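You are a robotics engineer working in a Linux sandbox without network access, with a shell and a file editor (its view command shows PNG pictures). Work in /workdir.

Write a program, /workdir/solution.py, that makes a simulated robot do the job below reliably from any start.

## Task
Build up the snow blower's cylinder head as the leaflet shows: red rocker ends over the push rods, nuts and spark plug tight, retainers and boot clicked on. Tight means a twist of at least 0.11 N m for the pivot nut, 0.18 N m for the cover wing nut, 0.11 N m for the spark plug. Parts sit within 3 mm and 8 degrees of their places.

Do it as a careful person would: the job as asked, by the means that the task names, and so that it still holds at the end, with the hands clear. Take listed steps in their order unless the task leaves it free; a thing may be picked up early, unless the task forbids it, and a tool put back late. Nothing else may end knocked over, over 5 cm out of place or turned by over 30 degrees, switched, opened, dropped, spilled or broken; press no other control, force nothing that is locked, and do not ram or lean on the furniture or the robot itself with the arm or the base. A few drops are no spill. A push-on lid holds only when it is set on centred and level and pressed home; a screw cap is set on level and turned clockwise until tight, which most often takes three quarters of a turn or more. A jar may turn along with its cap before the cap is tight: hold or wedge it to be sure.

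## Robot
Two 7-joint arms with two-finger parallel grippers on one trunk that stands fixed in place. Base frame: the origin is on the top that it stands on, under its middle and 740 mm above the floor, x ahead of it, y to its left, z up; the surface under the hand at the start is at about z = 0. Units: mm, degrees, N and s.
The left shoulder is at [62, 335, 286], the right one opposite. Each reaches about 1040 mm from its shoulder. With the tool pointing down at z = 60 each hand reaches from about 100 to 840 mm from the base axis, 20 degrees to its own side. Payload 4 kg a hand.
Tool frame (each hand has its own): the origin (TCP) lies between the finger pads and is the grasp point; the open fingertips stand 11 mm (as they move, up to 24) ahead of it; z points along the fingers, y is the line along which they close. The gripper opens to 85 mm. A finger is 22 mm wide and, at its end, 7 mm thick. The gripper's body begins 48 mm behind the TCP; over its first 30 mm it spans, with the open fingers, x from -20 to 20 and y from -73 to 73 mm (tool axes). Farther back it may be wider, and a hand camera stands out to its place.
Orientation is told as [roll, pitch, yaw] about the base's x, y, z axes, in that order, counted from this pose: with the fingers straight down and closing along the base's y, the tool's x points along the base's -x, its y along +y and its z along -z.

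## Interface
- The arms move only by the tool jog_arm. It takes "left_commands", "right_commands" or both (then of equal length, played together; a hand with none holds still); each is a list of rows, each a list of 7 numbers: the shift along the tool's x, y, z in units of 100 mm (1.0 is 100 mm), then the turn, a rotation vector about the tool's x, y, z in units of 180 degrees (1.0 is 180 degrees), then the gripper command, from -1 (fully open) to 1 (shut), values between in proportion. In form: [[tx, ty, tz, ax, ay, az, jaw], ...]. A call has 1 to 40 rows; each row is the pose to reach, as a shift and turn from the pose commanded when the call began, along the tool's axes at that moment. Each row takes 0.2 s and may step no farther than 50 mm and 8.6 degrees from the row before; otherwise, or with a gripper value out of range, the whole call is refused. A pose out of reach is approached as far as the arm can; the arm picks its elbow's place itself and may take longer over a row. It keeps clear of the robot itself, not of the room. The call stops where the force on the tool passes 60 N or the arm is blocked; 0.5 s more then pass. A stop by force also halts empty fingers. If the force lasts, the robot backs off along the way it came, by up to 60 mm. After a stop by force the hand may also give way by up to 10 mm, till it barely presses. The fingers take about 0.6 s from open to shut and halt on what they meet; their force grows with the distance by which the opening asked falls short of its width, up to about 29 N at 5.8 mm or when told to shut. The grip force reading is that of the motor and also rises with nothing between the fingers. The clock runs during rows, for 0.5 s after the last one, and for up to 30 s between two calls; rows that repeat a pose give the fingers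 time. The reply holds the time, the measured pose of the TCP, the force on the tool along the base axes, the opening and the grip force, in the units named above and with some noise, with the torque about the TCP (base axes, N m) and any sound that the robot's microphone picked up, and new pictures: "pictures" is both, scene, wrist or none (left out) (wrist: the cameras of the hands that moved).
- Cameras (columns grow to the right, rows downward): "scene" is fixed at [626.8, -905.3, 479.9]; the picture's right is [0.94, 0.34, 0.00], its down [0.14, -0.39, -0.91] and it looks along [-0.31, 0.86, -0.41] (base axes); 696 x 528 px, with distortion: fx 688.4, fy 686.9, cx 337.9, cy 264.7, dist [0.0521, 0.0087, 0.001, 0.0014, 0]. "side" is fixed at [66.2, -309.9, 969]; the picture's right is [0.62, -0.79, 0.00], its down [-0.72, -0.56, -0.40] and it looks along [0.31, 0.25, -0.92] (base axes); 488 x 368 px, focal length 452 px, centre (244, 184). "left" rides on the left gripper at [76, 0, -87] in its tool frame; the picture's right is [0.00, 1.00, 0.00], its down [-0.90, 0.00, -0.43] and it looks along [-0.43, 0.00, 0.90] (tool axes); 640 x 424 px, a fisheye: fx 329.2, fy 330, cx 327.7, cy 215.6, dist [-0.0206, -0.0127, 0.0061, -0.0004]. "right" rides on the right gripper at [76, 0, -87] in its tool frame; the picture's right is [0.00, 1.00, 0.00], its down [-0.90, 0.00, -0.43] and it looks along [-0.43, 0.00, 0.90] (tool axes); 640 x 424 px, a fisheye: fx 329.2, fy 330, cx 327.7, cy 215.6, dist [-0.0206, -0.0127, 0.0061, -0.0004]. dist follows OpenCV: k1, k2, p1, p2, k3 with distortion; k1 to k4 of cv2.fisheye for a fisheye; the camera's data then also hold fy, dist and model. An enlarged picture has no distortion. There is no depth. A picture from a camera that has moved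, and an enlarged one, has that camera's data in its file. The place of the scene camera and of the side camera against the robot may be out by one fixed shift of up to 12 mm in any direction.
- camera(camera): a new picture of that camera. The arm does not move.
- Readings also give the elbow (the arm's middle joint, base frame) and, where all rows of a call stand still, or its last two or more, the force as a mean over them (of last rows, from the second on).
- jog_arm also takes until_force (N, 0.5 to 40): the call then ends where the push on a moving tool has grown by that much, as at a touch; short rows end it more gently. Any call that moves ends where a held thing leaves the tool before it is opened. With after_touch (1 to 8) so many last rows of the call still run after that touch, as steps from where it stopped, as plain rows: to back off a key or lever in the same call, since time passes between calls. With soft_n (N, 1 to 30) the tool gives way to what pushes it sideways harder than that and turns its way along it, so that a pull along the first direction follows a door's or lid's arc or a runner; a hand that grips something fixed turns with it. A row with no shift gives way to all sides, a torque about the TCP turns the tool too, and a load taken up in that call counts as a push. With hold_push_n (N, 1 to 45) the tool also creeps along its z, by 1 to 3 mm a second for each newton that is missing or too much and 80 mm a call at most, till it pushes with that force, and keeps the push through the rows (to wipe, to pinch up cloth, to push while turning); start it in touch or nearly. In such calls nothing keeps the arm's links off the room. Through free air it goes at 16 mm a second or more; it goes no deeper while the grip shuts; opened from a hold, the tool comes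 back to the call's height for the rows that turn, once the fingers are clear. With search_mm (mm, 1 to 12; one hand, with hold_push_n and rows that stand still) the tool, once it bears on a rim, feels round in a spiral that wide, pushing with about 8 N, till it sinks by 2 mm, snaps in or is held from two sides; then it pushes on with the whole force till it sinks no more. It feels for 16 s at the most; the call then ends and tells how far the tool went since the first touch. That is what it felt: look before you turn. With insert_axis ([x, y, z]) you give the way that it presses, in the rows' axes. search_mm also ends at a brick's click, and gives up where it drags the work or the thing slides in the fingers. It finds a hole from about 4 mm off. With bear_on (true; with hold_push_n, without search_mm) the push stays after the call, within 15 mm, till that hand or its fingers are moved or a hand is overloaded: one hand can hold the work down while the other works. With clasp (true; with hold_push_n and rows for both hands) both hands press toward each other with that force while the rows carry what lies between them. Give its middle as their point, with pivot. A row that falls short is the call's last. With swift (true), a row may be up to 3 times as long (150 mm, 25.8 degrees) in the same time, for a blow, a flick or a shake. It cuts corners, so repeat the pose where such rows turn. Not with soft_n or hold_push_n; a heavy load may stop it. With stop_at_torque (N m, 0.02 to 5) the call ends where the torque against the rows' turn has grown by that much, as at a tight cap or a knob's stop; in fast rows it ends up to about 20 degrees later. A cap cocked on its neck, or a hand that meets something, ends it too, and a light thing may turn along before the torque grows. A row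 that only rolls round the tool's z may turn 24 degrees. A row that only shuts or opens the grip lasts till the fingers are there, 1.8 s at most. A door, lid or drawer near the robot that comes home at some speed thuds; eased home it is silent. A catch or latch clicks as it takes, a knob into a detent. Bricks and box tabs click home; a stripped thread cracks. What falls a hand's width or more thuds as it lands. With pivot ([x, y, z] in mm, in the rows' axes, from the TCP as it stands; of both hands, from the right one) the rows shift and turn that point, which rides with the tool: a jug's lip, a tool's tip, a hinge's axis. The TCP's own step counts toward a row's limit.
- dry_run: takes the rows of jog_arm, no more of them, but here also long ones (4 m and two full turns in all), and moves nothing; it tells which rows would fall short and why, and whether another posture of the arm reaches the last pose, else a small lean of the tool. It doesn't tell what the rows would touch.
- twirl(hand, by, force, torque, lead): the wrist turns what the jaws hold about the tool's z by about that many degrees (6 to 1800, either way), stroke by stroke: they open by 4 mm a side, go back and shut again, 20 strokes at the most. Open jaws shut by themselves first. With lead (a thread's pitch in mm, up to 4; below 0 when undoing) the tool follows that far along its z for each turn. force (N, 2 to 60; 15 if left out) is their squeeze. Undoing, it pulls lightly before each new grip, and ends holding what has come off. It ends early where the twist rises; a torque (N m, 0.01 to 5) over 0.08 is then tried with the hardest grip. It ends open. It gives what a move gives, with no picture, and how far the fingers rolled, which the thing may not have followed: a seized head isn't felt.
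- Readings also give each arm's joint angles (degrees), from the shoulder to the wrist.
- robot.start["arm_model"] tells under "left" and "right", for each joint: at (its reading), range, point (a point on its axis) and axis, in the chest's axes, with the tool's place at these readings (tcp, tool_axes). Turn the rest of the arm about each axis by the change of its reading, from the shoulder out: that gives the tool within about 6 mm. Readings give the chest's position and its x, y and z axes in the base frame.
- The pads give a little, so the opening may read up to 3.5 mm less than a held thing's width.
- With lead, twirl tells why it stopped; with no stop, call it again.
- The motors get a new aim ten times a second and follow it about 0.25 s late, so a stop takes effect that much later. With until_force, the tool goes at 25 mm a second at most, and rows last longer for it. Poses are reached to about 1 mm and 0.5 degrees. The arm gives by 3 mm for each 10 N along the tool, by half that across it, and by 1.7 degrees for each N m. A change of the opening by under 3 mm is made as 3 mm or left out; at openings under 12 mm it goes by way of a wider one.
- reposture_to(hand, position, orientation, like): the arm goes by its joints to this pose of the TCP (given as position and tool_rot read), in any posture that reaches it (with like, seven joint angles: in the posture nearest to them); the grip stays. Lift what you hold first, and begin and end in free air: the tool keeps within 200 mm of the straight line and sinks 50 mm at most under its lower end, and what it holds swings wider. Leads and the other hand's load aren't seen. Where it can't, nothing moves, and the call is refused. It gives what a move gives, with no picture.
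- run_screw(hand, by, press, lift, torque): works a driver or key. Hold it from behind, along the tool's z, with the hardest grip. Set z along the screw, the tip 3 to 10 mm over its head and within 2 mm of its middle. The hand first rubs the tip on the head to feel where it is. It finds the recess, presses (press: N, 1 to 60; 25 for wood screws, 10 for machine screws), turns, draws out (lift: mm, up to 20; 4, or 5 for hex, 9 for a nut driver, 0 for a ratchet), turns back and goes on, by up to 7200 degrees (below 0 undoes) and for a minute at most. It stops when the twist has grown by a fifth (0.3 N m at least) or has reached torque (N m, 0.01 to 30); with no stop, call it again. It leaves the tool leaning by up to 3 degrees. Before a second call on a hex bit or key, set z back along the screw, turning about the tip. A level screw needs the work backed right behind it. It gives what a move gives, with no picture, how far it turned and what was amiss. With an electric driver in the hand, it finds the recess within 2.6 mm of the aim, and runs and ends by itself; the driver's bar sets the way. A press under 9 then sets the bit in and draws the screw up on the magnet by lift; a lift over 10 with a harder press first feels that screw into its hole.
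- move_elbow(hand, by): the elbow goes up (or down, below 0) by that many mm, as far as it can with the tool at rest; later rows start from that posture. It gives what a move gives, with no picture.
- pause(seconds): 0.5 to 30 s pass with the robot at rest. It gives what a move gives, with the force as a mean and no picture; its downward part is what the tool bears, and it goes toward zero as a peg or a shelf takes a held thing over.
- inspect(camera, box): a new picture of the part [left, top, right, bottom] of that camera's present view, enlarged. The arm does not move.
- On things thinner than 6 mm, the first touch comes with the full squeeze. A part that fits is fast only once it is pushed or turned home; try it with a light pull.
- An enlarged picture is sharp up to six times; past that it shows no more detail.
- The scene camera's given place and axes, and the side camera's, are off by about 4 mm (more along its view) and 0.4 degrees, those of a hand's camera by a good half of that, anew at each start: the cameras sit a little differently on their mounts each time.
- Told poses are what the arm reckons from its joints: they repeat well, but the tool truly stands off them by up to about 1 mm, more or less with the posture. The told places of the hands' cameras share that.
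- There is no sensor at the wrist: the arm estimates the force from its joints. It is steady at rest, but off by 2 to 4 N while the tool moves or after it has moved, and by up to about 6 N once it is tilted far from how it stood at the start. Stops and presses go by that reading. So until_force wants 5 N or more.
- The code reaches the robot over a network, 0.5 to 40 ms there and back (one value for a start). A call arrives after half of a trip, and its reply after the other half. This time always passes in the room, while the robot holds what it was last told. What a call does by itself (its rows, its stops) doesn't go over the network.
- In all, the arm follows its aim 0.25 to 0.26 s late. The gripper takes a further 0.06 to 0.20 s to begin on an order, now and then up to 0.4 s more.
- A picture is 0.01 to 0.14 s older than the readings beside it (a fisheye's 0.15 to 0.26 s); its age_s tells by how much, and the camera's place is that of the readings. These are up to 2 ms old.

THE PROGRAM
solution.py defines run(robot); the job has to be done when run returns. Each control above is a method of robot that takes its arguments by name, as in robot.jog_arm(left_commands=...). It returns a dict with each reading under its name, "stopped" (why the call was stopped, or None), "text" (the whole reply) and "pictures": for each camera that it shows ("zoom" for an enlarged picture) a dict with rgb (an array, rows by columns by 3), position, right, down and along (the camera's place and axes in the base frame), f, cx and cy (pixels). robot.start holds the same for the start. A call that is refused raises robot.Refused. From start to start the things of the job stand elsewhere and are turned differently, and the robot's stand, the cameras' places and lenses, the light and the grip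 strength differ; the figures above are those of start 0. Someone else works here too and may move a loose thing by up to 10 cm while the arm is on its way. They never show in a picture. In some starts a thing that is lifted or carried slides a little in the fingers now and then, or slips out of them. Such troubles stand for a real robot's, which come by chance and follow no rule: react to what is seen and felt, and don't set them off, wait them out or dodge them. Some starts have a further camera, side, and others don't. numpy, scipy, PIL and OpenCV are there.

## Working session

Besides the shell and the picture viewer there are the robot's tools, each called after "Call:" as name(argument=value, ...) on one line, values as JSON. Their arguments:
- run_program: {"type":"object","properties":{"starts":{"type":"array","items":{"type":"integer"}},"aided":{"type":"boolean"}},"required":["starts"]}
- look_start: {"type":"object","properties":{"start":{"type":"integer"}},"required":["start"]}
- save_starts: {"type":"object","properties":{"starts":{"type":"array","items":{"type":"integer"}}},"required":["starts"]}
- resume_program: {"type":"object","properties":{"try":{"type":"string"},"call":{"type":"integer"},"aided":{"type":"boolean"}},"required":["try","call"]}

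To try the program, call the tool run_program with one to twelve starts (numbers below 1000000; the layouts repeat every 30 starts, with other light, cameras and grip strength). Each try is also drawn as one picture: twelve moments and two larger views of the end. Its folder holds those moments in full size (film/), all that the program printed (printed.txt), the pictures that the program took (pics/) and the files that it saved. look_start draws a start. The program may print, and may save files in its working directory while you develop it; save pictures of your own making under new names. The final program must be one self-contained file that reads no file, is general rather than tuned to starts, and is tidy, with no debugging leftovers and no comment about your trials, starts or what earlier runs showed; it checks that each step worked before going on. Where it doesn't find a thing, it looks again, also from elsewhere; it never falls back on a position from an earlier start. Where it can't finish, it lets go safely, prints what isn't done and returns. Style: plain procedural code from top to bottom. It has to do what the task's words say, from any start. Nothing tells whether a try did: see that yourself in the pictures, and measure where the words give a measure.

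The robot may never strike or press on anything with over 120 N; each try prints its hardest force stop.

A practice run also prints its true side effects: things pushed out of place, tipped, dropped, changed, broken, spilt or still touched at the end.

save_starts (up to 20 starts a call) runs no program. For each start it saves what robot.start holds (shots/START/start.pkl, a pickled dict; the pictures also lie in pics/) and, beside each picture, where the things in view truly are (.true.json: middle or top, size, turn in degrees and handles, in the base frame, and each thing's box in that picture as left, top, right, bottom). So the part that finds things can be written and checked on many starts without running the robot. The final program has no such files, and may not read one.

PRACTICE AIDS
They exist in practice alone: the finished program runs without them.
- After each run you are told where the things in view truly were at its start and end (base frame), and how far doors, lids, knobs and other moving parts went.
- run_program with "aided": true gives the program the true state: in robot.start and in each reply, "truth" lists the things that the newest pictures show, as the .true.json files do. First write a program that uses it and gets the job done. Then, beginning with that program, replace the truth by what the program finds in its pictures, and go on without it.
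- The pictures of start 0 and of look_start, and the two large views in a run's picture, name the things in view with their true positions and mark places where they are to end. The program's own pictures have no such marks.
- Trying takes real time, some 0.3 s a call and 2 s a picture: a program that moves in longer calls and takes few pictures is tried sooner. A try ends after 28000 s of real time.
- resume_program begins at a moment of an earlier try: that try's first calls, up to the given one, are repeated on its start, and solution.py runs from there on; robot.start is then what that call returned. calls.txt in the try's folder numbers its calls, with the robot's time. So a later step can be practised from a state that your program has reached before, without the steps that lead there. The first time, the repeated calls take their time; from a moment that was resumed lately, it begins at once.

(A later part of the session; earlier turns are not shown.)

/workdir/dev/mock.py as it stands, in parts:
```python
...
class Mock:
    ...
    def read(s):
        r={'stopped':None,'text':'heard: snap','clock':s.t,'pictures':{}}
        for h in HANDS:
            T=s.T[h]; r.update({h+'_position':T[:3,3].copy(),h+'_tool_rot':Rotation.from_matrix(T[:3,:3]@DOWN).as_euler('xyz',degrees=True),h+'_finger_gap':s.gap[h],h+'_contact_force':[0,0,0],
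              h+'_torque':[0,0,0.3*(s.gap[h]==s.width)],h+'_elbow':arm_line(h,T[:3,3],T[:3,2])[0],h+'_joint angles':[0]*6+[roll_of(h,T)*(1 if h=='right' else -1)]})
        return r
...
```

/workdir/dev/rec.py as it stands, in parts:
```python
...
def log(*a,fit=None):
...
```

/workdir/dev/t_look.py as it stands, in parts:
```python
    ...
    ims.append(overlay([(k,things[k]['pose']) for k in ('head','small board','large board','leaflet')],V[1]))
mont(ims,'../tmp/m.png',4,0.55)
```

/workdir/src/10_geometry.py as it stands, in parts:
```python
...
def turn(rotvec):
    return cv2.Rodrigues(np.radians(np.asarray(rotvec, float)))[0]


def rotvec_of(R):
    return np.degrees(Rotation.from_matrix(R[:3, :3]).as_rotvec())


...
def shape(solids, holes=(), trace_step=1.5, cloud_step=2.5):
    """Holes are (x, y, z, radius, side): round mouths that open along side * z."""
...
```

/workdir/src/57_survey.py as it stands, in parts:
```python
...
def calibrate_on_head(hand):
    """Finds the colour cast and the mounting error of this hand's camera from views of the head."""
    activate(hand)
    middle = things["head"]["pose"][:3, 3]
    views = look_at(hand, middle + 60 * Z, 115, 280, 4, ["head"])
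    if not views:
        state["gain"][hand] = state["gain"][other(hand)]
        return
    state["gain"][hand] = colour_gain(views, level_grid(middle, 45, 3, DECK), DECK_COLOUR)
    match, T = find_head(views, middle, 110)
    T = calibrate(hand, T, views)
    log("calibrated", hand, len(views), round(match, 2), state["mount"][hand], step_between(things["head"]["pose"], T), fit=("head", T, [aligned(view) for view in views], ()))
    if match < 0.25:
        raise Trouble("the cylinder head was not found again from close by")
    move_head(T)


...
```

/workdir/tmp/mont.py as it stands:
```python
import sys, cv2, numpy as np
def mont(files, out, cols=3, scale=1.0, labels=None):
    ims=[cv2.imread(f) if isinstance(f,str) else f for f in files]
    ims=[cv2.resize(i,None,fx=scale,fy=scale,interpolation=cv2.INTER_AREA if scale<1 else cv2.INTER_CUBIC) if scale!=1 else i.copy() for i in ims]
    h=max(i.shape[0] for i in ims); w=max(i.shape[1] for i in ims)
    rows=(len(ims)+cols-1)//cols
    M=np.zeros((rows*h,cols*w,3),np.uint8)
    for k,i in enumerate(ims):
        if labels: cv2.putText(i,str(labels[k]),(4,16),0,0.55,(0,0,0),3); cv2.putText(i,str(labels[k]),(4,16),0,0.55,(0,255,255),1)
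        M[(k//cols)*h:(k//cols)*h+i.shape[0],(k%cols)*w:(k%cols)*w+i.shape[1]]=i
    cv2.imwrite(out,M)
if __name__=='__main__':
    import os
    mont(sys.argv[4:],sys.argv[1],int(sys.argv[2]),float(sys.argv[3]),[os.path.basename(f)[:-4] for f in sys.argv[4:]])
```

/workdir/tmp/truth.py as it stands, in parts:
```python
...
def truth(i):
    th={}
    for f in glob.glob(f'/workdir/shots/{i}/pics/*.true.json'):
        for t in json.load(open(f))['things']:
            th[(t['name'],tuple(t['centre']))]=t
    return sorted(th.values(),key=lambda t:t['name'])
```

```bash
cd /workdir && sed -n '626,700p' runs/019_start16/log.txt | cut -c1-330 | grep -v inspect
```

```text
#401 jog_arm right {'right_commands': 6} t 658.8 p [283.4, -210.8, 131.0] r [0.1, 0.0, -179.3] F [6.4, -3.5, -2.7] T [-0.27, 0.09, 0.12] g 16.5 32.4 q [26, 10, -2, 135, 1, 34, -28] 
#402 jog_arm right {'right_commands': 1} t 660.4 p [283.4, -210.8, 131.0] r [0.1, 0.0, -179.3] F [0.7, 0.6, -2.6] T [-0.19, 0.22, 0.07] g 21.4 0.1 q [26, 10, -2, 135, 1, 34, -28] 
stroke 56 84 84 16.5 0.05
head 0.61 [ 0.22 -0.18  0.03  0.01 -0.04 -0.07]
on seat nut 1 0.58 [ 0.16 -0.05 -0.49] 0.1 -179
range 56 -28 56
#405 jog_arm right {'right_commands': 5} t 662.5 p [279.0, -210.1, 133.2] r [0.1, -0.3, -95.0] F [0.5, -2.4, 2.2] T [-0.03, -0.05, -0.13] g 22.1 0.8 q [-22, 21, -63, 134, 30, 40, 22] 
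#406 jog_arm right {'right_commands': 8} t 665.0 p [280.3, -208.7, 134.3] r [0.1, 0.1, -106.2] F [3.0, -1.2, 6.1] T [0.16, -0.13, 0.12] g 0.0 22.9 q [-21, 19, -60, 134, 26, 39, 15] 
#407 jog_arm right {'right_commands': 1} t 666.8 p [280.3, -208.8, 134.3] r [0.1, 0.2, -106.1] F [-0.4, 0.2, -1.4] T [-0.02, 0.0, -0.06] g 22.1 0.1 q [-21, 19, -60, 134, 26, 39, 15] 
stroke 56 11 11 0.0 0.18
TROUBLE there is nothing between the fingers
#408 jog_arm right {'right_commands': 3} t 668.0 p [280.4, -208.8, 134.3] r [0.1, 0.2, -106.1] F [-0.5, 0.1, -1.3] T [-0.02, -0.02, -0.06] g 22.1 0.1 q [-21, 19, -60, 134, 26, 39, 15] 
#409 jog_arm right {'right_commands': 3} t 669.1 p [278.1, -209.3, 182.0] r [-0.1, -0.3, -106.6] F [-0.4, 0.7, -3.2] T [-0.04, 0.01, -0.25] g 22.1 0.0 q [-34, 11, -70, 129, 15, 49, 28] 
#410 jog_arm right {'right_commands': 10} t 672.3 p [281.1, -211.2, 168.5] r [-0.1, -0.1, -137.6] F [1.2, 0.4, -2.8] T [0.04, 0.26, -0.02] g 22.1 0.0 q [-88, -19, -97, 130, -25, 50, 50] 
#411 jog_arm right {'right_commands': 1} t 673.3 p [281.2, -210.6, 167.8] r [-0.1, -0.1, -137.6] F [1.2, 0.4, -2.9] T [-0.03, 0.29, -0.04] g 30.0 0.1 q [-89, -19, -97, 130, -25, 50, 50] 
head 0.63 [-0.09 -0.04 -0.08  0.03  0.02  0.04]
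on seat nut 1 0.61 [ 0.16  0.07 -0.91] 0.7 -177
range 56 -28
#414 move_elbow right {'by': 24.49196841670232} t 675.4 p [281.2, -210.7, 167.8] r [-0.1, -0.1, -137.6] F [-0.2, 0.2, -2.9] T [-0.13, -0.11, -0.11] g 30.0 0.1 q [-109, -8, -127, 130, -10, 45, 31] 
#415 jog_arm right {'right_commands': 12} t 678.4 p [281.1, -210.3, 168.2] r [0.2, 0.1, -95.9] F [0.3, -0.4, -1.3] T [0.09, -0.01, 0.1] g 22.1 0.1 q [-106, -9, -123, 131, -10, 45, 73] 
#416 jog_arm right {'right_commands': 2} t 679.4 p [281.8, -212.0, 142.5] r [-0.4, 0.0, -95.8] F [-0.7, 0.2, 0.5] T [-0.13, -0.14, 0.25] g 22.1 0.0 q [-110, -14, -125, 133, -18, 41, 82] 
#417 jog_arm right {'right_commands': 4, 'until_force': 9} t 680.7 p [281.0, -210.8, 131.4] r [0.1, 0.1, -95.3] F [-1.0, 0.8, -0.4] T [-0.14, -0.2, 0.14] g 22.1 0.0 q [-112, -15, -127, 134, -20, 38, 85] 
#418 jog_arm right {'right_commands': 2} t 681.6 p [281.1, -210.7, 131.6] r [0.1, 0.1, -95.8] F [-1.0, 1.0, -0.6] T [-0.13, -0.22, 0.14] g 22.1 0.0 q [-112, -15, -127, 134, -20, 38, 85] 
#419 jog_arm right {'right_commands': 6} t 683.8 p [280.4, -209.8, 134.9] r [-0.2, 0.1, -172.0] F [-0.6, 1.1, -2.5] T [-0.13, -0.17, 0.1] g 0.0 26.8 q [-92, -39, -86, 134, -47, 60, 44] ['stopped in row 6 (right hand): the held thing left the tool; the commanded pose is now the measured one']
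#420 jog_arm right {'right_commands': 1} t 685.0 p [280.3, -210.0, 134.7] r [-0.2, 0.1, -171.9] F [-0.8, 1.1, -2.8] T [-0.05, -0.18, 0.08] g 22.1 0.1 q [-92, -39, -86, 134, -48, 60, 44] 
stroke 56 84 76 0.0 0.02
TROUBLE there is nothing between the fingers
#421 jog_arm right {'right_commands': 3} t 686.1 p [280.4, -209.9, 134.7] r [-0.2, 0.1, -171.9] F [-0.9, 1.1, -2.8] T [-0.05, -0.19, 0.08] g 22.1 0.1 q [-92, -39, -86, 134, -47, 60, 44] 
#422 jog_arm right {'right_commands': 3} t 687.3 p [280.6, -210.1, 184.6] r [-0.2, 0.2, -172.0] F [1.2, 0.2, -1.0] T [-0.26, 0.02, -0.14] g 22.1 0.0 q [-84, -36, -76, 129, -39, 67, 37] 
#423 move_elbow right {'by': 85.52090096265545} t 689.6 p [280.6, -210.1, 184.6] r [-0.2, 0.1, -172.0] F [1.4, 0.0, -1.5] T [-0.07, 0.16, 0.07] g 22.1 0.0 q [-89, -10, -105, 128, -13, 50, 0] 
#424 jog_arm right {'right_commands': 11} t 692.8 p [280.6, -210.2, 167.4] r [0.0, 0.0, -137.7] F [0.8, 0.6, -1.5] T [0.03, 0.03, 0.2] g 22.1 0.1 q [-34, 17, -74, 130, 23, 47, -13] 
#425 jog_arm right {'right_commands': 1} t 693.7 p [280.6, -210.3, 167.4] r [0.0, 0.0, -137.7] F [0.8, 0.6, -1.6] T [0.03, 0.03, 0.2] g 30.0 0.1 q [-34, 17, -74, 130, 23, 47, -13] 
head 0.63 [-0.43  0.05  0.21  0.08  0.05 -0.06]
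on seat nut 1 0.61 [ 0.04  0.1  -0.6 ] 0.3 -177
range 56 -28
#428 move_elbow right {'by': 16.439796720363802} t 695.5 p [280.8, -210.4, 167.3] r [0.0, 0.0, -137.7] F [0.2, 0.4, -2.0] T [-0.2, 0.08, 0.1] g 30.0 0.0 q [-22, 10, -56, 130, 12, 44, 0] 
#429 jog_arm right {'right_commands': 12} t 698.6 p [281.1, -211.1, 167.4] r [0.2, 0.0, -95.6] F [0.5, 0.9, -1.7] T [-0.31, 0.04, 0.1] g 22.1 0.0 q [-19, 9, -52, 131, 11, 44, 44] 
#430 jog_arm right {'right_commands': 2} t 699.5 p [281.7, -211.2, 143.5] r [0.0, -0.1, -95.6] F [-0.4, 0.2, 0.0] T [-0.08, -0.17, 0.19] g 22.1 0.0 q [-14, 14, -49, 133, 17, 39, 37] 
#431 jog_arm right {'right_commands': 4, 'until_force': 9} t 700.8 p [279.9, -211.0, 131.3] r [0.0, -0.1, -95.6] F [-0.2, 0.7, -0.1] T [-0.2, -0.14, 0.23] g 22.1 0.0 q [-12, 16, -47, 134, 19, 36, 34] 
#432 jog_arm right {'right_commands': 2} t 701.8 p [281.3, -211.2, 131.2] r [0.0, -0.1, -95.6] F [-0.1, 0.3, -0.5] T [-0.23, -0.02, 0.21] g 22.1 0.1 q [-12, 16, -47, 134, 20, 37, 34] 
#433 jog_arm right {'right_commands': 6} t 704.9 p [280.9, -210.8, 131.0] r [0.0, 0.1, -179.8] F [0.0, 1.8, -0.9] T [-0.02, 0.02, 0.19] g 16.8 32.8 q [42, 10, 16, 136, -5, 34, -22] 
#434 jog_arm right {'right_commands': 1} t 706.6 p [280.9, -210.9, 130.8] r [0.0, 0.1, -179.8] F [0.2, 1.1, -1.2] T [-0.15, -0.07, 0.08] g 21.4 0.0 q [42, 10, 16, 136, -5, 34, -22] 
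stroke 56 84 84 16.8 0.11
#435 jog_arm right {'right_commands': 5} t 708.4 p [281.9, -210.8, 132.0] r [-0.4, 0.3, -95.5] F [-0.1, 0.9, -2.0] T [-0.18, -0.2, -0.17] g 21.4 0.0 q [-13, 16, -48, 134, 19, 37, 35] 
#436 jog_arm right {'right_commands': 6} t 709.7 p [282.8, -210.8, 134.3] r [-0.3, 0.2, -100.4] F [-0.6, -0.5, -0.9] T [-0.17, -0.08, -0.07] g 0.0 26.7 q [-11, 15, -45, 134, 17, 37, 33] ['stopped in row 3 (right hand): the force on the tool passed its limit at 60 N (the readings are from after the stop); the commanded pose is no
#437 jog_arm right {'right_commands': 1} t 710.8 p [282.7, -210.6, 134.2] r [-0.3, 0.1, -100.4] F [-0.4, 0.2, -1.4] T [-0.17, -0.05, -0.02] g 22.1 0.0 q [-11, 15, -45, 134, 17, 37, 33] 
stroke 56 84 4 0.0 -0.05
TROUBLE there is nothing between the fingers
#438 jog_arm right {'right_commands': 3} t 712.0 p [282.8, -210.6, 134.3] r [-0.3, 0.1, -100.4] F [-0.5, 0.2, -1.3] T [-0.17, -0.05, -0.01] g 22.1 0.1 q [-11, 15, -45, 134, 17, 37, 33] 
#439 jog_arm right {'right_commands': 3} t 713.1 p [282.0, -210.3, 185.1] r [-0.2, 0.2, -100.4] F [-1.5, 0.2, -1.6] T [-0.26, -0.15, -0.03] g 22.1 0.1 q [-19, 6, -50, 128, 6, 48, 45] 
#440 jog_arm right {'right_commands': 11} t 716.1 p [281.0, -211.1, 167.4] r [0.1, 0.0, -137.9] F [0.8, 0.7, -0.6] T [-0.21, 0.22, 0.01] g 22.1 0.0 q [-18, 9, -50, 131, 10, 44, 2] 
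#441 jog_arm right {'right_commands': 1} t 717.2 p [281.0, -211.1, 167.4] r [0.1, 0.0, -137.9] F [0.7, 0.6, -0.7] T [-0.19, 0.2, 0.02] g 30.0 0.1 q [-18, 9, -50, 131, 10, 44, 2] 
head 0.62 [ 0.31 -0.26 -0.15  0.    0.01  0.08]
on seat nut 1 0.58 [ 0.05  0.04 -0.62] 0.3 98
range 56 -28
#444 jog_arm right {'right_commands': 12} t 720.6 p [281.5, -212.0, 167.2] r [-0.1, 0.1, -95.8] F [0.4, 0.1, -1.3] T [-0.11, 0.2, -0.1] g 22.1 0.1 q [-18, 9, -51, 131, 10, 44, 45] 
#445 jog_arm right {'right_commands': 2} t 721.5 p [281.2, -210.5, 143.7] r [-0.1, 0.1, -95.8] F [0.8, -0.8, -1.2] T [0.24, 0.08, 0.06] g 22.1 0.0 q [-14, 13, -48, 133, 16, 39, 38] 
#446 jog_arm right {'right_commands': 4, 'until_force': 9} t 722.9 p [281.7, -211.6, 130.5] r [-0.1, 0.1, -95.8] F [1.2, -0.7, -0.4] T [0.09, 0.14, 0.11] g 22.1 0.0 q [-11, 16, -46, 134, 19, 36, 35] 
#447 jog_arm right {'right_commands': 2} t 723.8 p [281.1, -211.5, 132.1] r [0.0, -0.4, -95.8] F [1.3, -0.4, -0.8] T [0.06, 0.18, 0.03] g 22.1 0.1 q [-11, 15, -46, 134, 19, 37, 34] 
#448 jog_arm right {'right_commands': 6} t 725.2 p [281.6, -210.8, 134.4] r [0.0, -0.3, -96.2] F [0.3, 0.7, -0.9] T [0.02, 0.08, 0.08] g 0.0 26.3 q [-11, 15, -46, 134, 18, 37, 35] ['stopped in row 2 (right hand): the held thing left the tool; the commanded pose is now the measured one']
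#449 jog_arm right {'right_commands': 1} t 726.1 p [281.6, -210.8, 134.4] r [0.1, -0.3, -96.2] F [0.2, 0.8, -1.2] T [-0.04, 0.07, 0.06] g 22.1 0.1 q [-11, 15, -46, 134, 18, 37, 34] 
stroke 56 84 1 0.0 0.02
TROUBLE there is nothing between the fingers
#450 jog_arm right {'right_commands': 3} t 727.2 p [281.6, -210.8, 134.4] r [0.1, -0.3, -96.2] F [0.1, 0.7, -1.4] T [-0.03, 0.06, 0.06] g 22.1 0.0 q [-11, 15, -46, 134, 18, 37, 34] 
#451 jog_arm right {'right_commands': 3} t 728.4 p [281.5, -210.0, 184.7] r [0.2, -0.3, -96.2] F [-0.4, 1.0, -2.4] T [-0.03, -0.1, -0.07] g 22.1 0.0 q [-20, 6, -51, 128, 7, 48, 48] 
#452 jog_arm right {'right_commands': 12} t 731.6 p [281.4, -212.4, 168.0] r [-0.2, -0.4, -138.0] F [1.1, -0.1, -1.3] T [0.12, 0.07, 0.08] g 22.1 0.2 q [-21, 10, -54, 130, 11, 45, 1] 
#453 jog_arm right {'right_commands': 1} t 732.5 p [281.4, -212.4, 168.0] r [-0.2, -0.4, -138.0] F [1.2, -0.1, -1.4] T [0.13, 0.07, 0.07] g 30.0 0.0 q [-21, 10, -54, 130, 11, 45, 1] 
```

```bash
cd /workdir && sed -n '750,816p' runs/019_start16/log.txt | cut -c1-300 | grep -vE "^#[0-9]+ (move_elbow)" | sed -E "s/ q \[[^]]*\]//"| grep -E "^[a-zA-Z]|\['|inspect"
```

```text
examine nut 2 0.77 (array([328.35, -17.17,   9.3 ]), array([-0.04,  0.02,  1.  ]))
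PLAN nut 2 ('right', 1, array([-0.71,  0.71,  0.  ,  5.66,  0.71,  0.71,  0.  , -5.66,  0.  ,  0.  , -1.  , 19.44]), np.float64(3.8), 4.0)
#489 inspect -> v121 9 nut
standoff 0.52 [ 0.02  0.11 -0.12  0.1   0.17  0.  ]
gap 17.2 16.6
#495 jog_arm right {'right_commands': 16} t 797.7 p [363.8, -86.5, 155.9] r [1.4, -0.1, -94.0] F [-0.3, 1.1, -1.4] T [-0.18, 0.11, -0.01] g 0.0 26.3 ['stopped in row 8 (right hand): the held thing left the tool; the commanded pose is now the measured one']
TROUBLE the right hand was stopped on its way
forget nut 2 [363.9 -86.6 155.8]
#500 inspect -> v122 9 nut
#502 inspect -> v123 9 nut
site [437.9 -32.6] 7.0 [(1.03, 'nut')]
found nut 2 [437.96 -30.99   8.49] [-0.01 -0.14  0.99]
#504 inspect -> v124 9 nut
#506 inspect -> v125 9 nut
examine nut 2 0.69 (array([438.06, -31.92,   8.63]), array([-0.01, -0.04,  1.  ]))
PLAN nut 2 ('right', 1, array([-0.5 , -0.87,  0.  , -4.  , -0.87,  0.5 ,  0.  , -6.93, -0.  ,  0.  , -1.  , 19.44]), 2.6, 4.0)
#509 inspect -> v126 9 nut
standoff 0.62 [ 0.1   0.78 -0.13 -0.09  0.09 -0.06]
gap 17.2 16.6
#515 inspect -> v127 9 nut
head 0.56 [-0.01  0.18 -0.07 -0.02  0.03 -0.05]
#517 inspect -> v128 9 nut
in hand 0.62 [-0.67 -0.03  0.71  0.07  0.4  -0.06]
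#518 inspect -> v129 9 nut
head 0.56 [-0.   -0.15 -0.03 -0.06  0.01  0.02]
line up 5.5 0.7
landed -1.78
#523 inspect -> v130 9 nut
head 0.57 [ 0.13 -0.43  0.72  0.01  0.09 -0.01]
#524 inspect -> v131 9 nut
on seat nut 2 0.65 [-0.03 -0.25 -1.6 ] 0.6 -75
range 52 -28
#529 jog_arm right {'right_commands': 6} t 845.5 p [318.3, -179.4, 134.3] r [0.1, 0.3, -139.5] F [-0.9, 0.3, -1.4] T [-0.09, -0.29, 0.19] g 0.0 26.0 ['stopped in row 4 (right hand): the held thing left the tool; the commanded pose is now the measured one']
stroke 52 80 42 0.0 0.01
TROUBLE there is nothing between the fingers
```

```bash
cd /workdir && for s in 9 25 1 5 8 21 17 28 18 0 16; do echo "=== $s"; grep -nE "out of reach|blocked|falls short|REFUSED" runs/019_start$s/log.txt | sed -E "s/ F \[[^]]*\] T \[[^]]*\]//; s/\{'[a-z_]*commands': ([0-9]+)\}/\1/" | cut -c1-420 | head -2; done
```

```text
=== 9
73:#36 jog_arm right 22 t 88.1 p [187.3, -117.7, 135.3] r [1.3, -0.5, -74.9] g 85.2 0.0 q [175, -28, 97, 138, 42, 46, -3] ['right hand out of reach, approached as far as the arm can: row 18 (row 18: joint 1 at its end (1 is at the shoulder); short by 5.0 mm and 1.0 degrees)']
78:#40 jog_arm right 5 t 94.3 p [169.6, -106.9, 151.9] r [0.7, -0.5, -68.4] g 85.2 0.0 q [175, -26, 94, 136, 36, 49, 4] ['right hand out of reach, approached as far as the arm can: row 2 (row 2: joint 1 at its end (1 is at the shoulder); short by 20.0 mm and 3.0 degrees)']
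=== 25
200:#128 jog_arm right 33 t 284.7 p [458.0, -194.1, 296.3] r [4.1, 37.9, 128.3] g 85.3 0.1 q [175, -49, 89, 99, 70, 118, -141] ['right hand out of reach, approached as far as the arm can: row 31 (row 31: joint 1, 6 at its end (1 is at the shoulder); short by 12.0 mm and 7.0 degrees)']
203:#130 move_elbow right {'by': 117.46192870440893} t 287.2 p [457.8, -194.2, 296.6] r [4.2, 38.0, 128.4] g 85.3 0.0 q [175, -45, 95, 99, 67, 112, -139] ['right hand out of reach, approached as far as the arm can: row 1']
=== 1
247:#150 move_elbow right {'by': 26.018564827739965} t 313.6 p [460.3, -254.6, 294.7] r [0.1, 40.2, 119.8] g 85.1 0.0 q [174, -25, 120, 105, 57, 88, -131] ['right hand out of reach, approached as far as the arm can: row 1']
273:#169 move_elbow right {'by': 29.608769359438384} t 360.0 p [197.0, -129.2, 240.9] r [0.1, -11.9, 20.0] g 85.1 0.1 q [175, 24, 136, 132, -15, 55, 169] ['right hand out of reach, approached as far as the arm can: row 1']
=== 5
128:#73 move_elbow right {'by': 327.3322845074857} t 162.9 p [72.2, -98.0, 296.6] r [0.0, 39.9, -140.0] g 85.1 0.2 q [175, 77, 162, 135, -39, 85, 26] ['right hand out of reach, approached as far as the arm can: row 1']
134:#77 move_elbow right {'by': 116.7915826831046} t 174.2 p [358.9, -46.3, 296.7] r [0.0, 40.1, -20.1] g 85.1 0.0 q [174, -42, 128, 76, -3, 94, 116] ['right hand out of reach, approached as far as the arm can: row 1']
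=== 8
=== 21
322:#216 move_elbow right {'by': 99.93349971670511} t 497.1 p [45.7, -78.9, 338.5] r [-0.1, 0.3, -79.9] g 85.1 0.1 q [175, 35, 130, 109, -27, 94, 59] ['right hand out of reach, approached as far as the arm can: row 1']
=== 17
=== 28
793:#530 jog_arm left 21 t 875.1 p [99.6, -147.5, 68.2] r [21.1, 28.1, 69.4] g 16.8 37.1 q [35, 52, -44, 108, -2, 26, 53] ['the left upper arm leant on something, up to 57 N', 'stopped in row 16 (left hand): the arm was blocked (upper arm on something outside); the commanded pose is now the measured one']
795:#531 jog_arm left 3 t 876.5 p [97.8, -147.5, 68.5] r [21.0, 28.2, 68.8] g 16.8 36.3 q [36, 52, -44, 108, -2, 26, 53] ['the left upper arm leant on something, up to 53 N', 'stopped in row 3 (left hand): the arm was blocked (upper arm on something outside); the commanded pose is now the measured one']
=== 18
132:#77 jog_arm left 27 t 186.9 p [263.6, -459.7, 193.7] r [-0.5, -22.5, -50.0] g 32.0 0.1 q [79, 75, -17, 1, 28, 84, 151] ['left hand out of reach, approached as far as the arm can: row 3 (row 3: joint 4 at its end (1 is at the shoulder); short by 11.0 mm and 0.0 degrees)']
135:#79 jog_arm left 25 t 189.9 p [263.8, -457.6, 210.0] r [-0.7, -23.0, -50.0] g 32.0 0.1 q [79, 73, -17, 3, 28, 84, 151] ['left hand out of reach, approached as far as the arm can: row 1 (row 1: joint 4 at its end (1 is at the shoulder); short by 9.0 mm and 0.0 degrees)']
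=== 0
=== 16
```

```bash
cd /workdir && sed -n 1,76p runs/019_start9/log.txt | grep -v inspect | sed -E "s/ F \[[^]]*\] T \[[^]]*\]//; s/\{'[a-z_]*commands': ([0-9]+)\}/\1/; s/ g [0-9.]+ [0-9.]+//" | cut -c1-170; echo; sed -n 1,30p runs/019_start13/log.txt | grep -v inspect | cut -c1-420
```

```text
#1 jog_arm right 31 t 6.8 p [329.7, -250.3, 490.2] r [-0.1, -5.8, -145.1] q [38, 1, 21, 72, 1, 113, 18] 
furnishings [0.54 0.64 0.62 0.84]
#5 jog_arm right 10 t 10.6 p [359.6, -470.2, 326.5] r [0.2, -0.1, 155.0] q [14, 3, 41, 101, -2, 77, 3] 
#6 jog_arm right 15 t 14.1 p [411.9, -684.0, 896.3] r [9.3, 89.9, 144.3] q [21, -14, 39, 60, 42, 44, -23] 
#7 jog_arm left 3 t 15.2 p [382.5, 2.0, 367.3] r [0.2, -0.4, -0.1] q [29, 22, -26, 70, 10, 90, 126] 
#8 jog_arm left 9 t 17.7 p [396.1, -131.9, 226.1] r [0.0, 28.2, 40.1] q [28, 44, -24, 66, -12, 75, 98] 
#10 jog_arm left 11 t 20.5 p [291.2, -182.4, 237.8] r [0.0, -12.1, -0.1] q [63, 36, -16, 72, 22, 72, 97] 
#12 jog_arm left 10 t 23.1 p [313.7, -221.2, 236.7] r [0.3, -11.9, 60.0] q [68, 52, -4, 38, 12, 97, 50] 
#14 jog_arm left 16 t 26.9 p [379.6, -197.2, 237.5] r [-0.2, -11.7, 160.0] q [57, 57, 6, 28, -11, 105, -35] 
calibrated left 4 0.46 [-1.75  0.24 -0.88  0.04 -0.01  0.08] [-0.22 -1.79 -4.9   0.06 -0.1  -0.03]
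#16 jog_arm left 10 t 30.7 p [308.9, 114.0, 325.2] r [0.2, 0.2, 139.2] q [46, 3, 6, 100, -1, 77, 1] 
#17 jog_arm left 15 t 34.2 p [439.2, 0.1, 896.4] r [-8.4, 89.5, 130.4] q [49, -7, 6, 59, 3, 39, -1] 
#18 jog_arm right 15 t 37.7 p [359.8, -469.7, 325.1] r [0.0, -0.1, 155.1] q [18, 3, 46, 101, -2, 77, 4] 
#19 jog_arm right 29 t 44.3 p [294.9, -168.0, 232.3] r [0.0, -12.1, -20.3] q [61, -2, 15, 125, 15, 53, 105] 
#21 jog_arm right 14 t 47.7 p [337.4, -175.1, 237.4] r [0.2, 0.0, -99.6] q [56, 6, 30, 115, -3, 60, 56] 
#23 jog_arm right 19 t 52.1 p [372.0, -213.0, 232.6] r [-0.2, -12.2, 139.8] q [51, 17, 51, 108, -22, 72, -31] 
#25 jog_arm right 13 t 55.3 p [313.3, -222.7, 233.0] r [-0.2, -11.9, 60.2] q [66, -10, 46, 129, -1, 49, -138] 
calibrated right 4 0.46 [-0.66  1.16  2.29  0.2   0.1   0.1 ] [-0.97  0.34  4.05  0.02  0.22  0.04]
#27 jog_arm right 14 t 59.8 p [230.6, -34.3, 339.1] r [0.3, 0.1, 119.9] q [82, 4, 24, 96, -2, 80, -118] 
#29 jog_arm right 22 t 64.8 p [74.1, -95.6, 297.8] r [-0.1, 40.2, -140.0] q [115, -14, -21, 133, 38, 68, -112] 
board 0.6 [-1.44 -2.41 -0.23  0.03 -0.07 -0.01]
rod in holder 0.66
found rod 1 [187.18 108.68  46.74] [-0. -0.  1.]
rod in holder 0.67
found rod 2 [300.3   -4.33  46.62] [-0. -0.  1.]
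site [200.83  49.74] 30.0 [(0.97, 'rocker')]
site [238.83  10.74] 29.0 [(0.96, 'rocker')]
site [95.83  6.74] 13.0 [(np.float64(0.96), 'retainer')]
site [212.83 -91.26] 11.0 [(1.04, 'retainer')]
site [176.83 -52.26] 11.0 [(0.98, 'spring'), (0.88, 'boot')]
site [138.83 -78.26] 11.0 [(1.02, 'spring'), (0.84, 'boot')]
site [135.83  78.74] 11.0 [(np.float64(1.01), 'nut')]
site [257.83 -47.26] 9.0 [(1.04, 'nut')]
site [ 43.83 -92.26] 8.0 []
site [383.83  11.74] 8.0 []
found nut 1 [256.55 -47.94  18.46] [ 0. -0.  1.]
found retainer 1 [213.78 -90.63  16.11] [ 0. -0.  1.]
found spring 1 [138.23 -78.31  10.68] [ 0. -0.  1.]
found nut 2 [136.39  74.24  18.29] [-0.  0.  1.]
found spring 2 [176.74 -52.93  22.61] [ 0. -0.  1.]
found rocker 1 [200.89  47.94  18.91] [0. 0. 1.]
found rocker 2 [239.36   9.73  18.69] [0. 0. 1.]
found retainer 2 [96.29  6.2  16.  ] [ 0. -0.  1.]
#31 jog_arm right 14 t 76.0 p [385.2, -271.7, 296.9] r [0.2, 39.8, 160.1] q [87, -15, 35, 133, 56, 60, -102] 
#33 jog_arm right 8 t 78.5 p [519.1, -319.8, 342.1] r [0.1, 14.2, 159.9] q [130, -24, 104, 91, 34, 75, -50] 
board 0.56 [-1.86 -0.06  0.08 -0.03 -0.06  0.03]
found cover 1 [ 548.88 -385.25   50.72] [-0.  0.  1.]
site [ 430.69 -368.72] 20.0 [(1.11, 'boot')]
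site [ 468.69 -233.72] 26.0 [(1.02, 'plug')]
site [ 449.69 -323.72] 14.0 [(1.14, 'wing nut')]
site [ 536.69 -238.72] 13.0 []
found wing nut 1 [ 450.27 -323.14   20.96] [0. 0. 1.]
found boot 1 [ 431.6  -369.3     9.82] [ 0.84 -0.55 -0.  ]
found plug 1 [ 467.41 -235.24   21.84] [-0.57  0.82  0.02]
CHECKPOINT 0 34
=====STEP 0 spring t 78.5 real 148
#35 move_elbow right {'by': 25.240847717352835} t 83.7 p [519.1, -319.7, 342.5] r [0.1, 14.2, 159.9] q [142, -15, 128, 91, 21, 69, -38] 
#36 jog_arm right 22 t 88.1 p [187.3, -117.7, 135.3] r [1.3, -0.5, -74.9] q [175, -28, 97, 138, 42, 46, -3] ['right hand out of reach, approached as far as the arm can: r
TROUBLE the right hand was stopped on its way
#37 jog_arm right 3 t 89.2 p [187.3, -117.8, 135.3] r [1.4, -0.5, -75.1] q [175, -28, 98, 138, 42, 46, -3] 
#38 jog_arm right 3 t 90.5 p [187.2, -117.7, 184.7] r [1.4, -0.5, -75.1] q [162, -26, 81, 132, 33, 56, 3] 

#1 jog_arm right {'right_commands': 21} t 4.8 p [329.7, -250.1, 490.5] r [0.2, -5.8, -144.8] F [-1.3, 0.4, 0.0] T [0.12, 0.04, -0.08] g 85.1 0.0 q [-25, 4, -47, 70, 4, 113, 15] 
furnishings [0.59 0.73 0.65 0.85]
#5 jog_arm right {'right_commands': 10} t 8.6 p [357.3, -469.6, 325.1] r [0.1, -0.4, 154.9] F [0.5, 0.7, 0.6] T [-0.04, 0.34, -0.09] g 85.1 0.0 q [-46, 4, -23, 99, 2, 77, -2] 
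#6 jog_arm right {'right_commands': 15} t 12.1 p [411.3, -684.7, 896.1] r [-30.5, 89.8, 104.5] F [0.3, 0.1, 1.9] T [0.02, 0.14, 0.01] g 85.1 0.0 q [-55, -8, -7, 59, -6, 39, 4] 
#7 jog_arm left {'left_commands': 3} t 14.0 p [345.1, 39.2, 303.5] r [0.0, 0.0, 0.0] F [1.4, 0.7, -1.0] T [-0.09, 0.18, 0.09] g 85.1 0.1 q [18, 18, -37, 90, 11, 76, 124] 
#8 jog_arm left {'left_commands': 7} t 16.4 p [353.7, -39.5, 254.5] r [-1.6, 18.2, 14.5] F [1.3, -1.0, -2.0] T [0.17, 0.29, -0.07] g 85.1 0.1 q [24, 34, -30, 77, -1, 79, 115] ['the left upper arm leant on something, up to 35 N', 'stopped in row 5 (left hand): the arm was blocked (upper arm on something outside); the commanded pose is now the measured one']
#9 jog_arm left {'left_commands': 19} t 21.5 p [308.1, 112.9, 325.6] r [0.0, 0.0, 139.0] F [0.8, -1.6, -0.1] T [0.23, -0.02, -0.06] g 85.1 0.0 q [33, 4, -9, 100, 1, 77, -1] 
```

View /workdir/runs/019_start13/film.png

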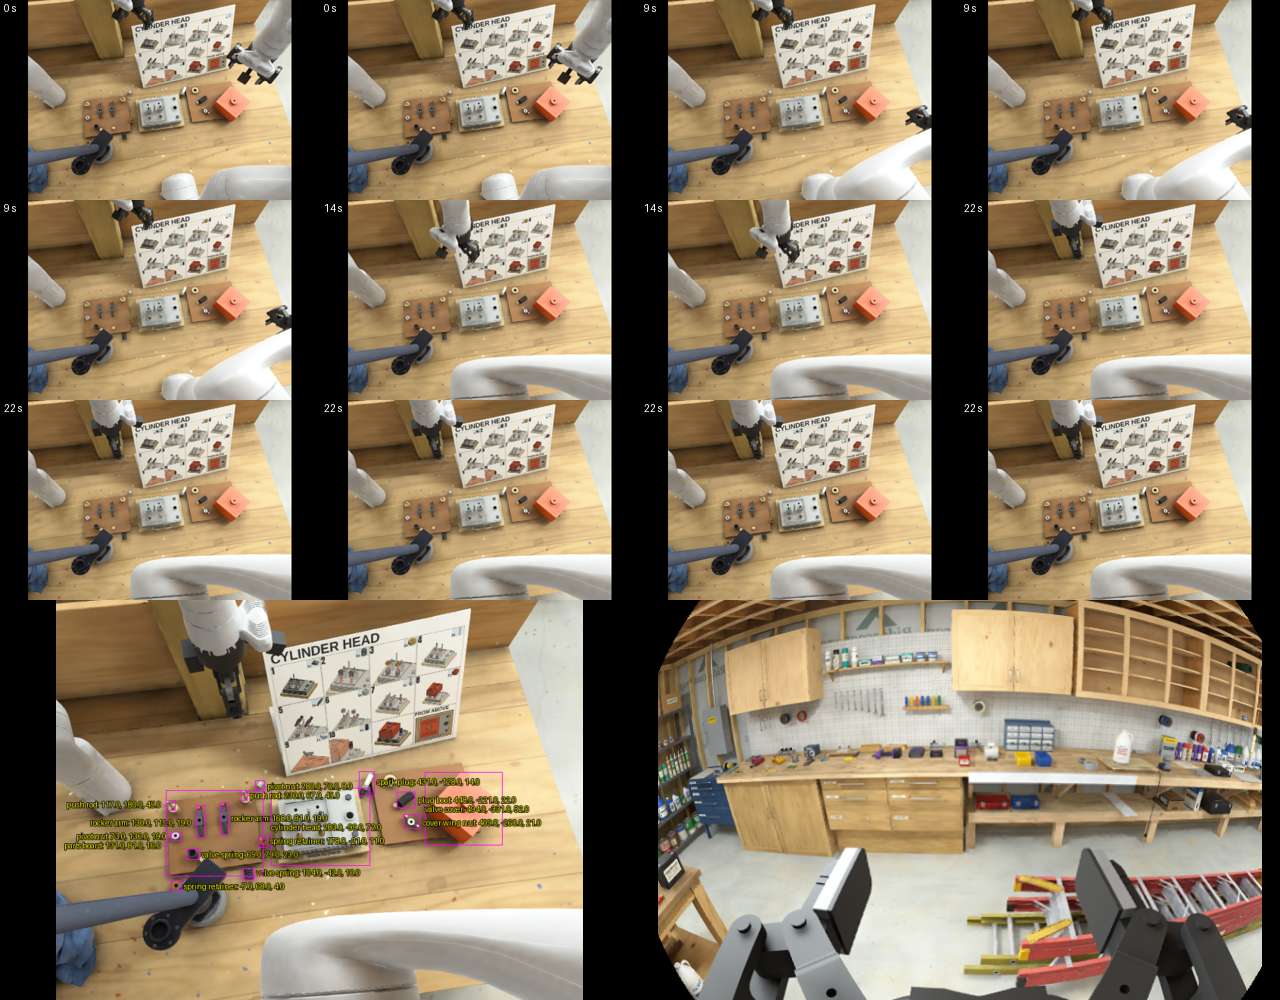

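```bash
cd /workdir && grep -n -B6 -m1 "examine nut 1" runs/019_start16/log.txt | grep inspect; grep -n -B6 "examine nut 2" runs/019_start28/log.txt | grep inspect; cat tmp/truth.py | head -20; cat dev/off.py; grep -l reposture dev/*.py
```

```text
411-#252 inspect -> v089 8 nut
413-#254 inspect -> v090 8 nut
757-#503 inspect -> v118 9 nut
759-#505 inspect -> v119 9 nut
779-#520 inspect -> v122 9 nut
781-#522 inspect -> v123 9 nut
807-#542 inspect -> v126 9 nut
809-#544 inspect -> v127 9 nut
import json,glob
def truth(i):
    th={}
    for f in glob.glob(f'/workdir/shots/{i}/pics/*.true.json'):
        for t in json.load(open(f))['things']:
            th[(t['name'],tuple(t['centre']))]=t
    return sorted(th.values(),key=lambda t:t['name'])
"""offline: the solution's code with recorded views"""
import sys,glob,pickle,os,time; sys.path.insert(0,'/workdir/tmp')
from mont import mont
for _f in sorted(glob.glob('/workdir/src/*.py')): exec(compile(open(_f).read(),_f,'exec'))
np.set_printoptions(precision=2,suppress=True,linewidth=200)
RUNS=sorted(glob.glob('/workdir/runs/008_*'),key=lambda r:int(r.split('start')[1]))
def metas(run):
    out=[]
    for f in sorted(glob.glob(run+'/v*.pkl')):
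        d=pickle.load(open(f,'rb')); d['file']=f[:-4]; out.append(d)
    return out
def reset(): state['mount']={h:np.zeros(6) for h in HANDS}
reset()
def loadview(d):
    if isinstance(d,str): d={**pickle.load(open(d+'.pkl','rb')),'file':d}
    v=make_view({**d['pic'],'rgb':cv2.imread(d['file']+'.png')[:,:,::-1].copy()},d['hand'],d['tool'],d['gap']); v['file']=d['file']; v['tag']=d['tag']; return v
def overlay(items,v,k=1,covers=(),crop=None):
    im=cv2.resize(v['rgb'][:,:,::-1],None,fx=k,fy=k,interpolation=cv2.INTER_CUBIC)
    for j,(sh,T) in enumerate(items):
        if isinstance(sh,str): sh=SHAPES[sh]
        for p in pixels(v,apply(T,sh['points'][outline(sh,T,v,covers)])): cv2.circle(im,tuple(np.round(((p+.5)*k-.5)*8).astype(int).tolist()),7,(0,255,0),-1,cv2.LINE_AA,3)
    if crop: m=im.shape[0]//2; c=int(m*crop); im=im[m-c:m+c,im.shape[1]//2-c:im.shape[1]//2+c]
    return im

KIND={'valve spring':'spring','spring retainer':'retainer','push rod':'rod','rocker arm':'rocker','pivot nut':'nut','valve cover':'cover','cover wing nut':'wing nut','spark plug':'plug','plug boot':'boot'}
def col(v,P):
    uv=pixels(v,P).round().astype(int); ok=((uv>0)&(uv<np.array(v['rgb'].shape[1::-1])-1)).all(1); return v['smooth'][uv[ok,1],uv[ok,0]]
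def setup(r):
    cal=pickle.load(open('/workdir/dev/cal.pkl','rb')); M=metas(r); th=[d for d in M if d['tag']=='calib'][0]['things']
    things.clear(); things.update({k:dict(t) for k,t in th.items() if 'tilt' not in t}); state['gain']={}
    things['head']['pose']=cal[r,'right'][1]
    g=np.array([(x,y,0) for x in np.linspace(-1,1,30) for y in np.linspace(-1,1,30)])
    for h in HANDS:
        state['mount'][h]=cal[r,h][0]
        c=np.concatenate([col(loadview(d),apply(cal[r,h][1],g*[80,55,0]+[0,0,52])) for d in M if d['hand']==h and d['tag']=='calib']); c=c[c.max(1)<240]
        state['gain'][h]=155/np.median(c,0)
    return M,{k:t for k,t in th.items() if 'tilt' in t}
def log(*a,fit=None): print(*a)
def bare():
    things.clear(); things['trunk']=dict(kind='trunk',pose=np.eye(4)); reset()
    for h in HANDS: things[h+' base']=dict(kind='arm base',pose=pose(None,shoulder(h)*[1,1,0]))
dev/e3.py
```

```bash
cd /workdir && python3 - <<'E'
import cv2,numpy as np
fs=['019_start16/v089','019_start16/v090','019_start16/v124','019_start16/v125','019_start16/v126','019_start16/v128','019_start28/v118','019_start28/v119','019_start28/v122','019_start28/v123','019_start28/v126','019_start28/v127']
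ims=[]
for f in fs:
    im=cv2.imread('runs/'+f+'.png'); h,w=im.shape[:2]; c=int(min(h,w)*0.22)
    im=cv2.resize(im[h//2-c:h//2+c,w//2-c:w//2+c],(300,300),interpolation=cv2.INTER_CUBIC); cv2.putText(im,f[9:]+' %d'%w,(3,14),0,0.5,(0,255,255),1); ims.append(im)
cv2.imwrite('tmp/m.png',np.vstack([np.hstack(ims[i:i+4]) for i in (0,4,8)]))
import sys; sys.path.insert(0,'tmp')
from truth import truth
for i in range(30):
    print(i,[(t['centre'][2]) for t in truth(i) if t['name'] in('cylinder head',)],end='; ')
E
grep -n reposture dev/e3.py
```

```text
0 [72.0]; 1 [72.0]; 2 [72.0]; 3 [72.0]; 4 [72.0]; 5 [72.0]; 6 [72.0]; 7 [72.0]; 8 [72.0]; 9 [72.0]; 10 [72.0]; 11 [72.0]; 12 [72.0]; 13 [72.0]; 14 [72.0]; 15 [72.0]; 16 [72.0]; 17 [72.0]; 18 [72.0]; 19 [72.0]; 20 [72.0]; 21 [72.0]; 22 [72.0]; 23 [72.0]; 24 [72.0]; 25 [72.0]; 26 [72.0]; 27 [72.0]; 28 [72.0]; 29 [72.0]; 6:        try: call('reposture_to',hand=h,position=[float(x) for x in p],orientation=[float(x) for x in rpy(R)],**kw)
```

View /workdir/tmp/m.png

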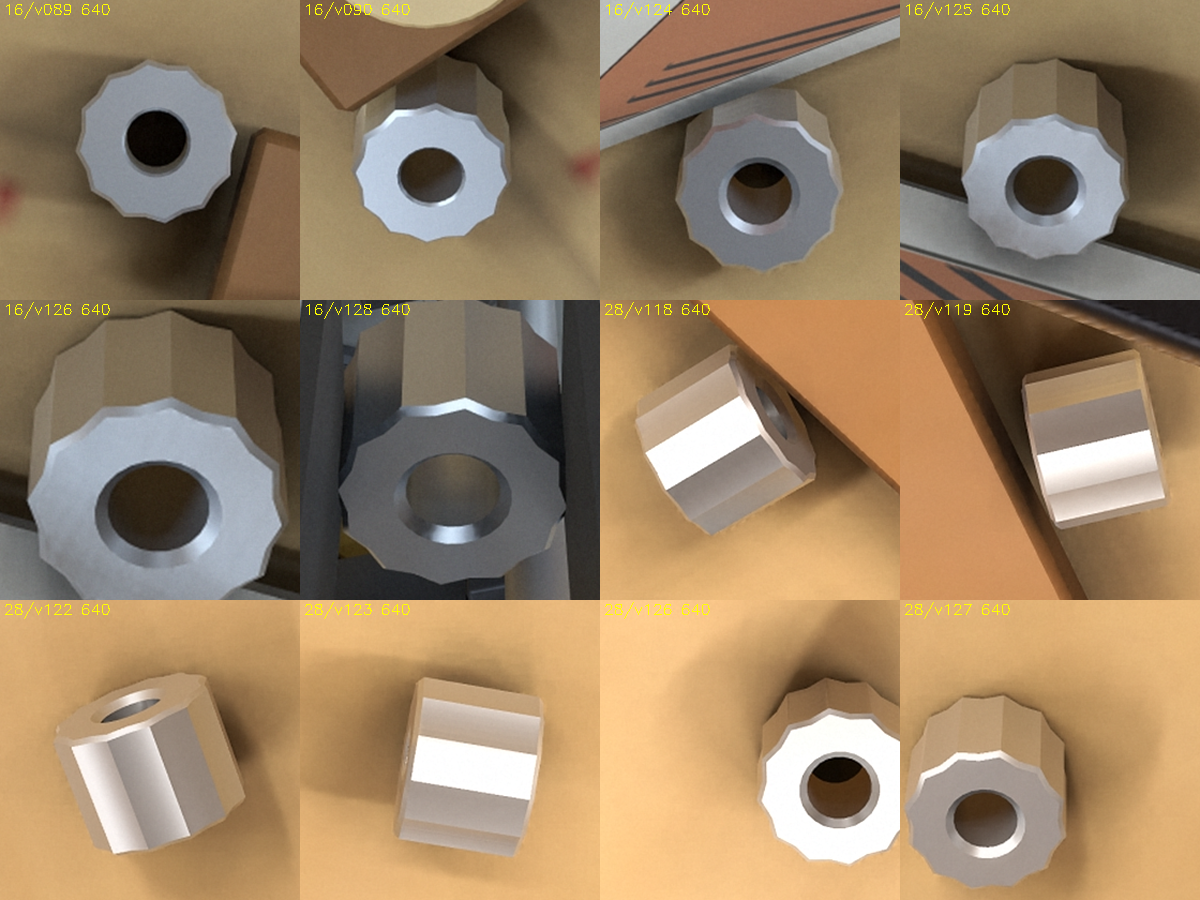

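```bash
cd /workdir && cat > tmp/kin.py <<'E'
import re,glob,sys,numpy as np
exec(open('/workdir/src/10_geometry.py').read())
from scipy.optimize import least_squares
DOWN=np.diag([-1.,1,-1])
rows={'left':[],'right':[]}
for f in glob.glob('/workdir/runs/019_*/log.txt'):
    for l in open(f):
        m=re.match(r"#\d+ \w+ (left|right) .* p (\[.*?\]) r (\[.*?\]) F .* q (\[.*?\])",l)
        if m: rows[m[1]].append([np.array(eval(m[i]),float) for i in (2,3,4)])
def fk(s,q,P):
    # P: d12,d34,d56 lateral offsets, lengths
    R=turn(Z*s*q[0]); p=np.array([60,-330*s,286.])+R@Y*P[0]
    R=R@turn(Y*q[1]); p=p+R@Z*P[3]; R=R@turn(-Z*s*q[2]); p=p+R@Y*P[1]; e=p
    R=R@turn(Y*q[3]); p=p+R@Z*P[4]; R=R@turn(-Z*s*q[4]); p=p+R@Y*P[2]
    R=R@turn(Y*q[5]); p=p+R@Z*P[5]; R=R@turn(-Z*s*q[6]+Z*P[6])
    return p,R
for h,s in(('left',-1),('right',1)):
    D=rows[h][::max(1,len(rows[h])//300)]
    def res(P):
        o=[]
        for p,r,q in D:
            pp,R=fk(s,q,P); Rt=Rotation.from_euler('xyz',r,degrees=True).as_matrix()@DOWN
            o.append(np.r_[pp-p,5*rotvec_of(R@Rt.T)])
        return np.concatenate(o)
    best=min((least_squares(res,[0,0,0,421,314,309,a]) for a in(0,90,180,-90)),key=lambda r:r.cost)
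    print(h,len(D),best.x.round(1),np.abs(best.fun).reshape(-1,6).mean(0).round(1))
E
python3 tmp/kin.py; cat dev/e3.py | head -30; grep -h reposture runs/00[3-7]*/log.txt runs/00[3-7]*/printed.txt 2>/dev/null | cut -c1-250 | head
```

```text
left 328 [ 1.200e+01 -1.260e+01 -2.000e-01  4.209e+02  3.144e+02  3.097e+02
  1.800e+02] [2.9 2.5 2.4 1.8 1.6 1.9]
right 303 [-1.200e+01  1.310e+01  4.000e-01  4.201e+02  3.143e+02  3.092e+02
 -1.800e+02] [2.4 2.4 1.5 1.5 1.7 2.1]
def run(robot):
    init(robot); t0=time.time()
    pickle.dump(robot.start['arm_model'],open('arm.pkl','wb'))
    def rep(h,p,R,like=None):
        kw={'like':like} if like else {}
        try: call('reposture_to',hand=h,position=[float(x) for x in p],orientation=[float(x) for x in rpy(R)],**kw)
        except robot.Refused as e: print('refused',e)
        sync(h); show(h,'rep'); print(time.time()-t0)
    # right gripper seen by the left camera
    G=np.array([380,-250,260.])
    rep('right',G,down(0),[-14,20,0,100,0,60,100])
    P=G+[0,0,70]
    Rl=down(-90,-64.5); rep('left',lookpose(P,Rl,420),Rl)
    zoom('left',P,130,'g0')
    move('right',gap=20,hold=3); zoom('left',P,130,'g1')
    move('right',R=down(-90)); zoom('left',P,130,'g2'); photo('right','own20')
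    move('right',gap=85.3,hold=3); zoom('left',P,130,'g3'); show('right')
    rep('left',[300,150,330],down(0),[40,10,0,100,0,70,100])
    rep('right',[330,-330,330],down(-90),[0,10,0,100,0,70,0])
    for k,(p,R) in enumerate([([250,-80,330],down(45,0)),([250,-80,330],down(45,-25)),([200,-80,300],down(-180,0)),([200,-120,300],down(-250,0))]):
        rep('right',p,R); photo('right',f'w{k}')
        if k==1: rep('left',[280,330,420],down(0),[0,10,0,100,0,70,100])
    zoom('right',np.array([0,0,60.]),130,'trunk')
    zoom('side',np.array([0,0,60.]),130,'trunk2'); zoom('side',np.array([400,250,60.]),300,'post')
```

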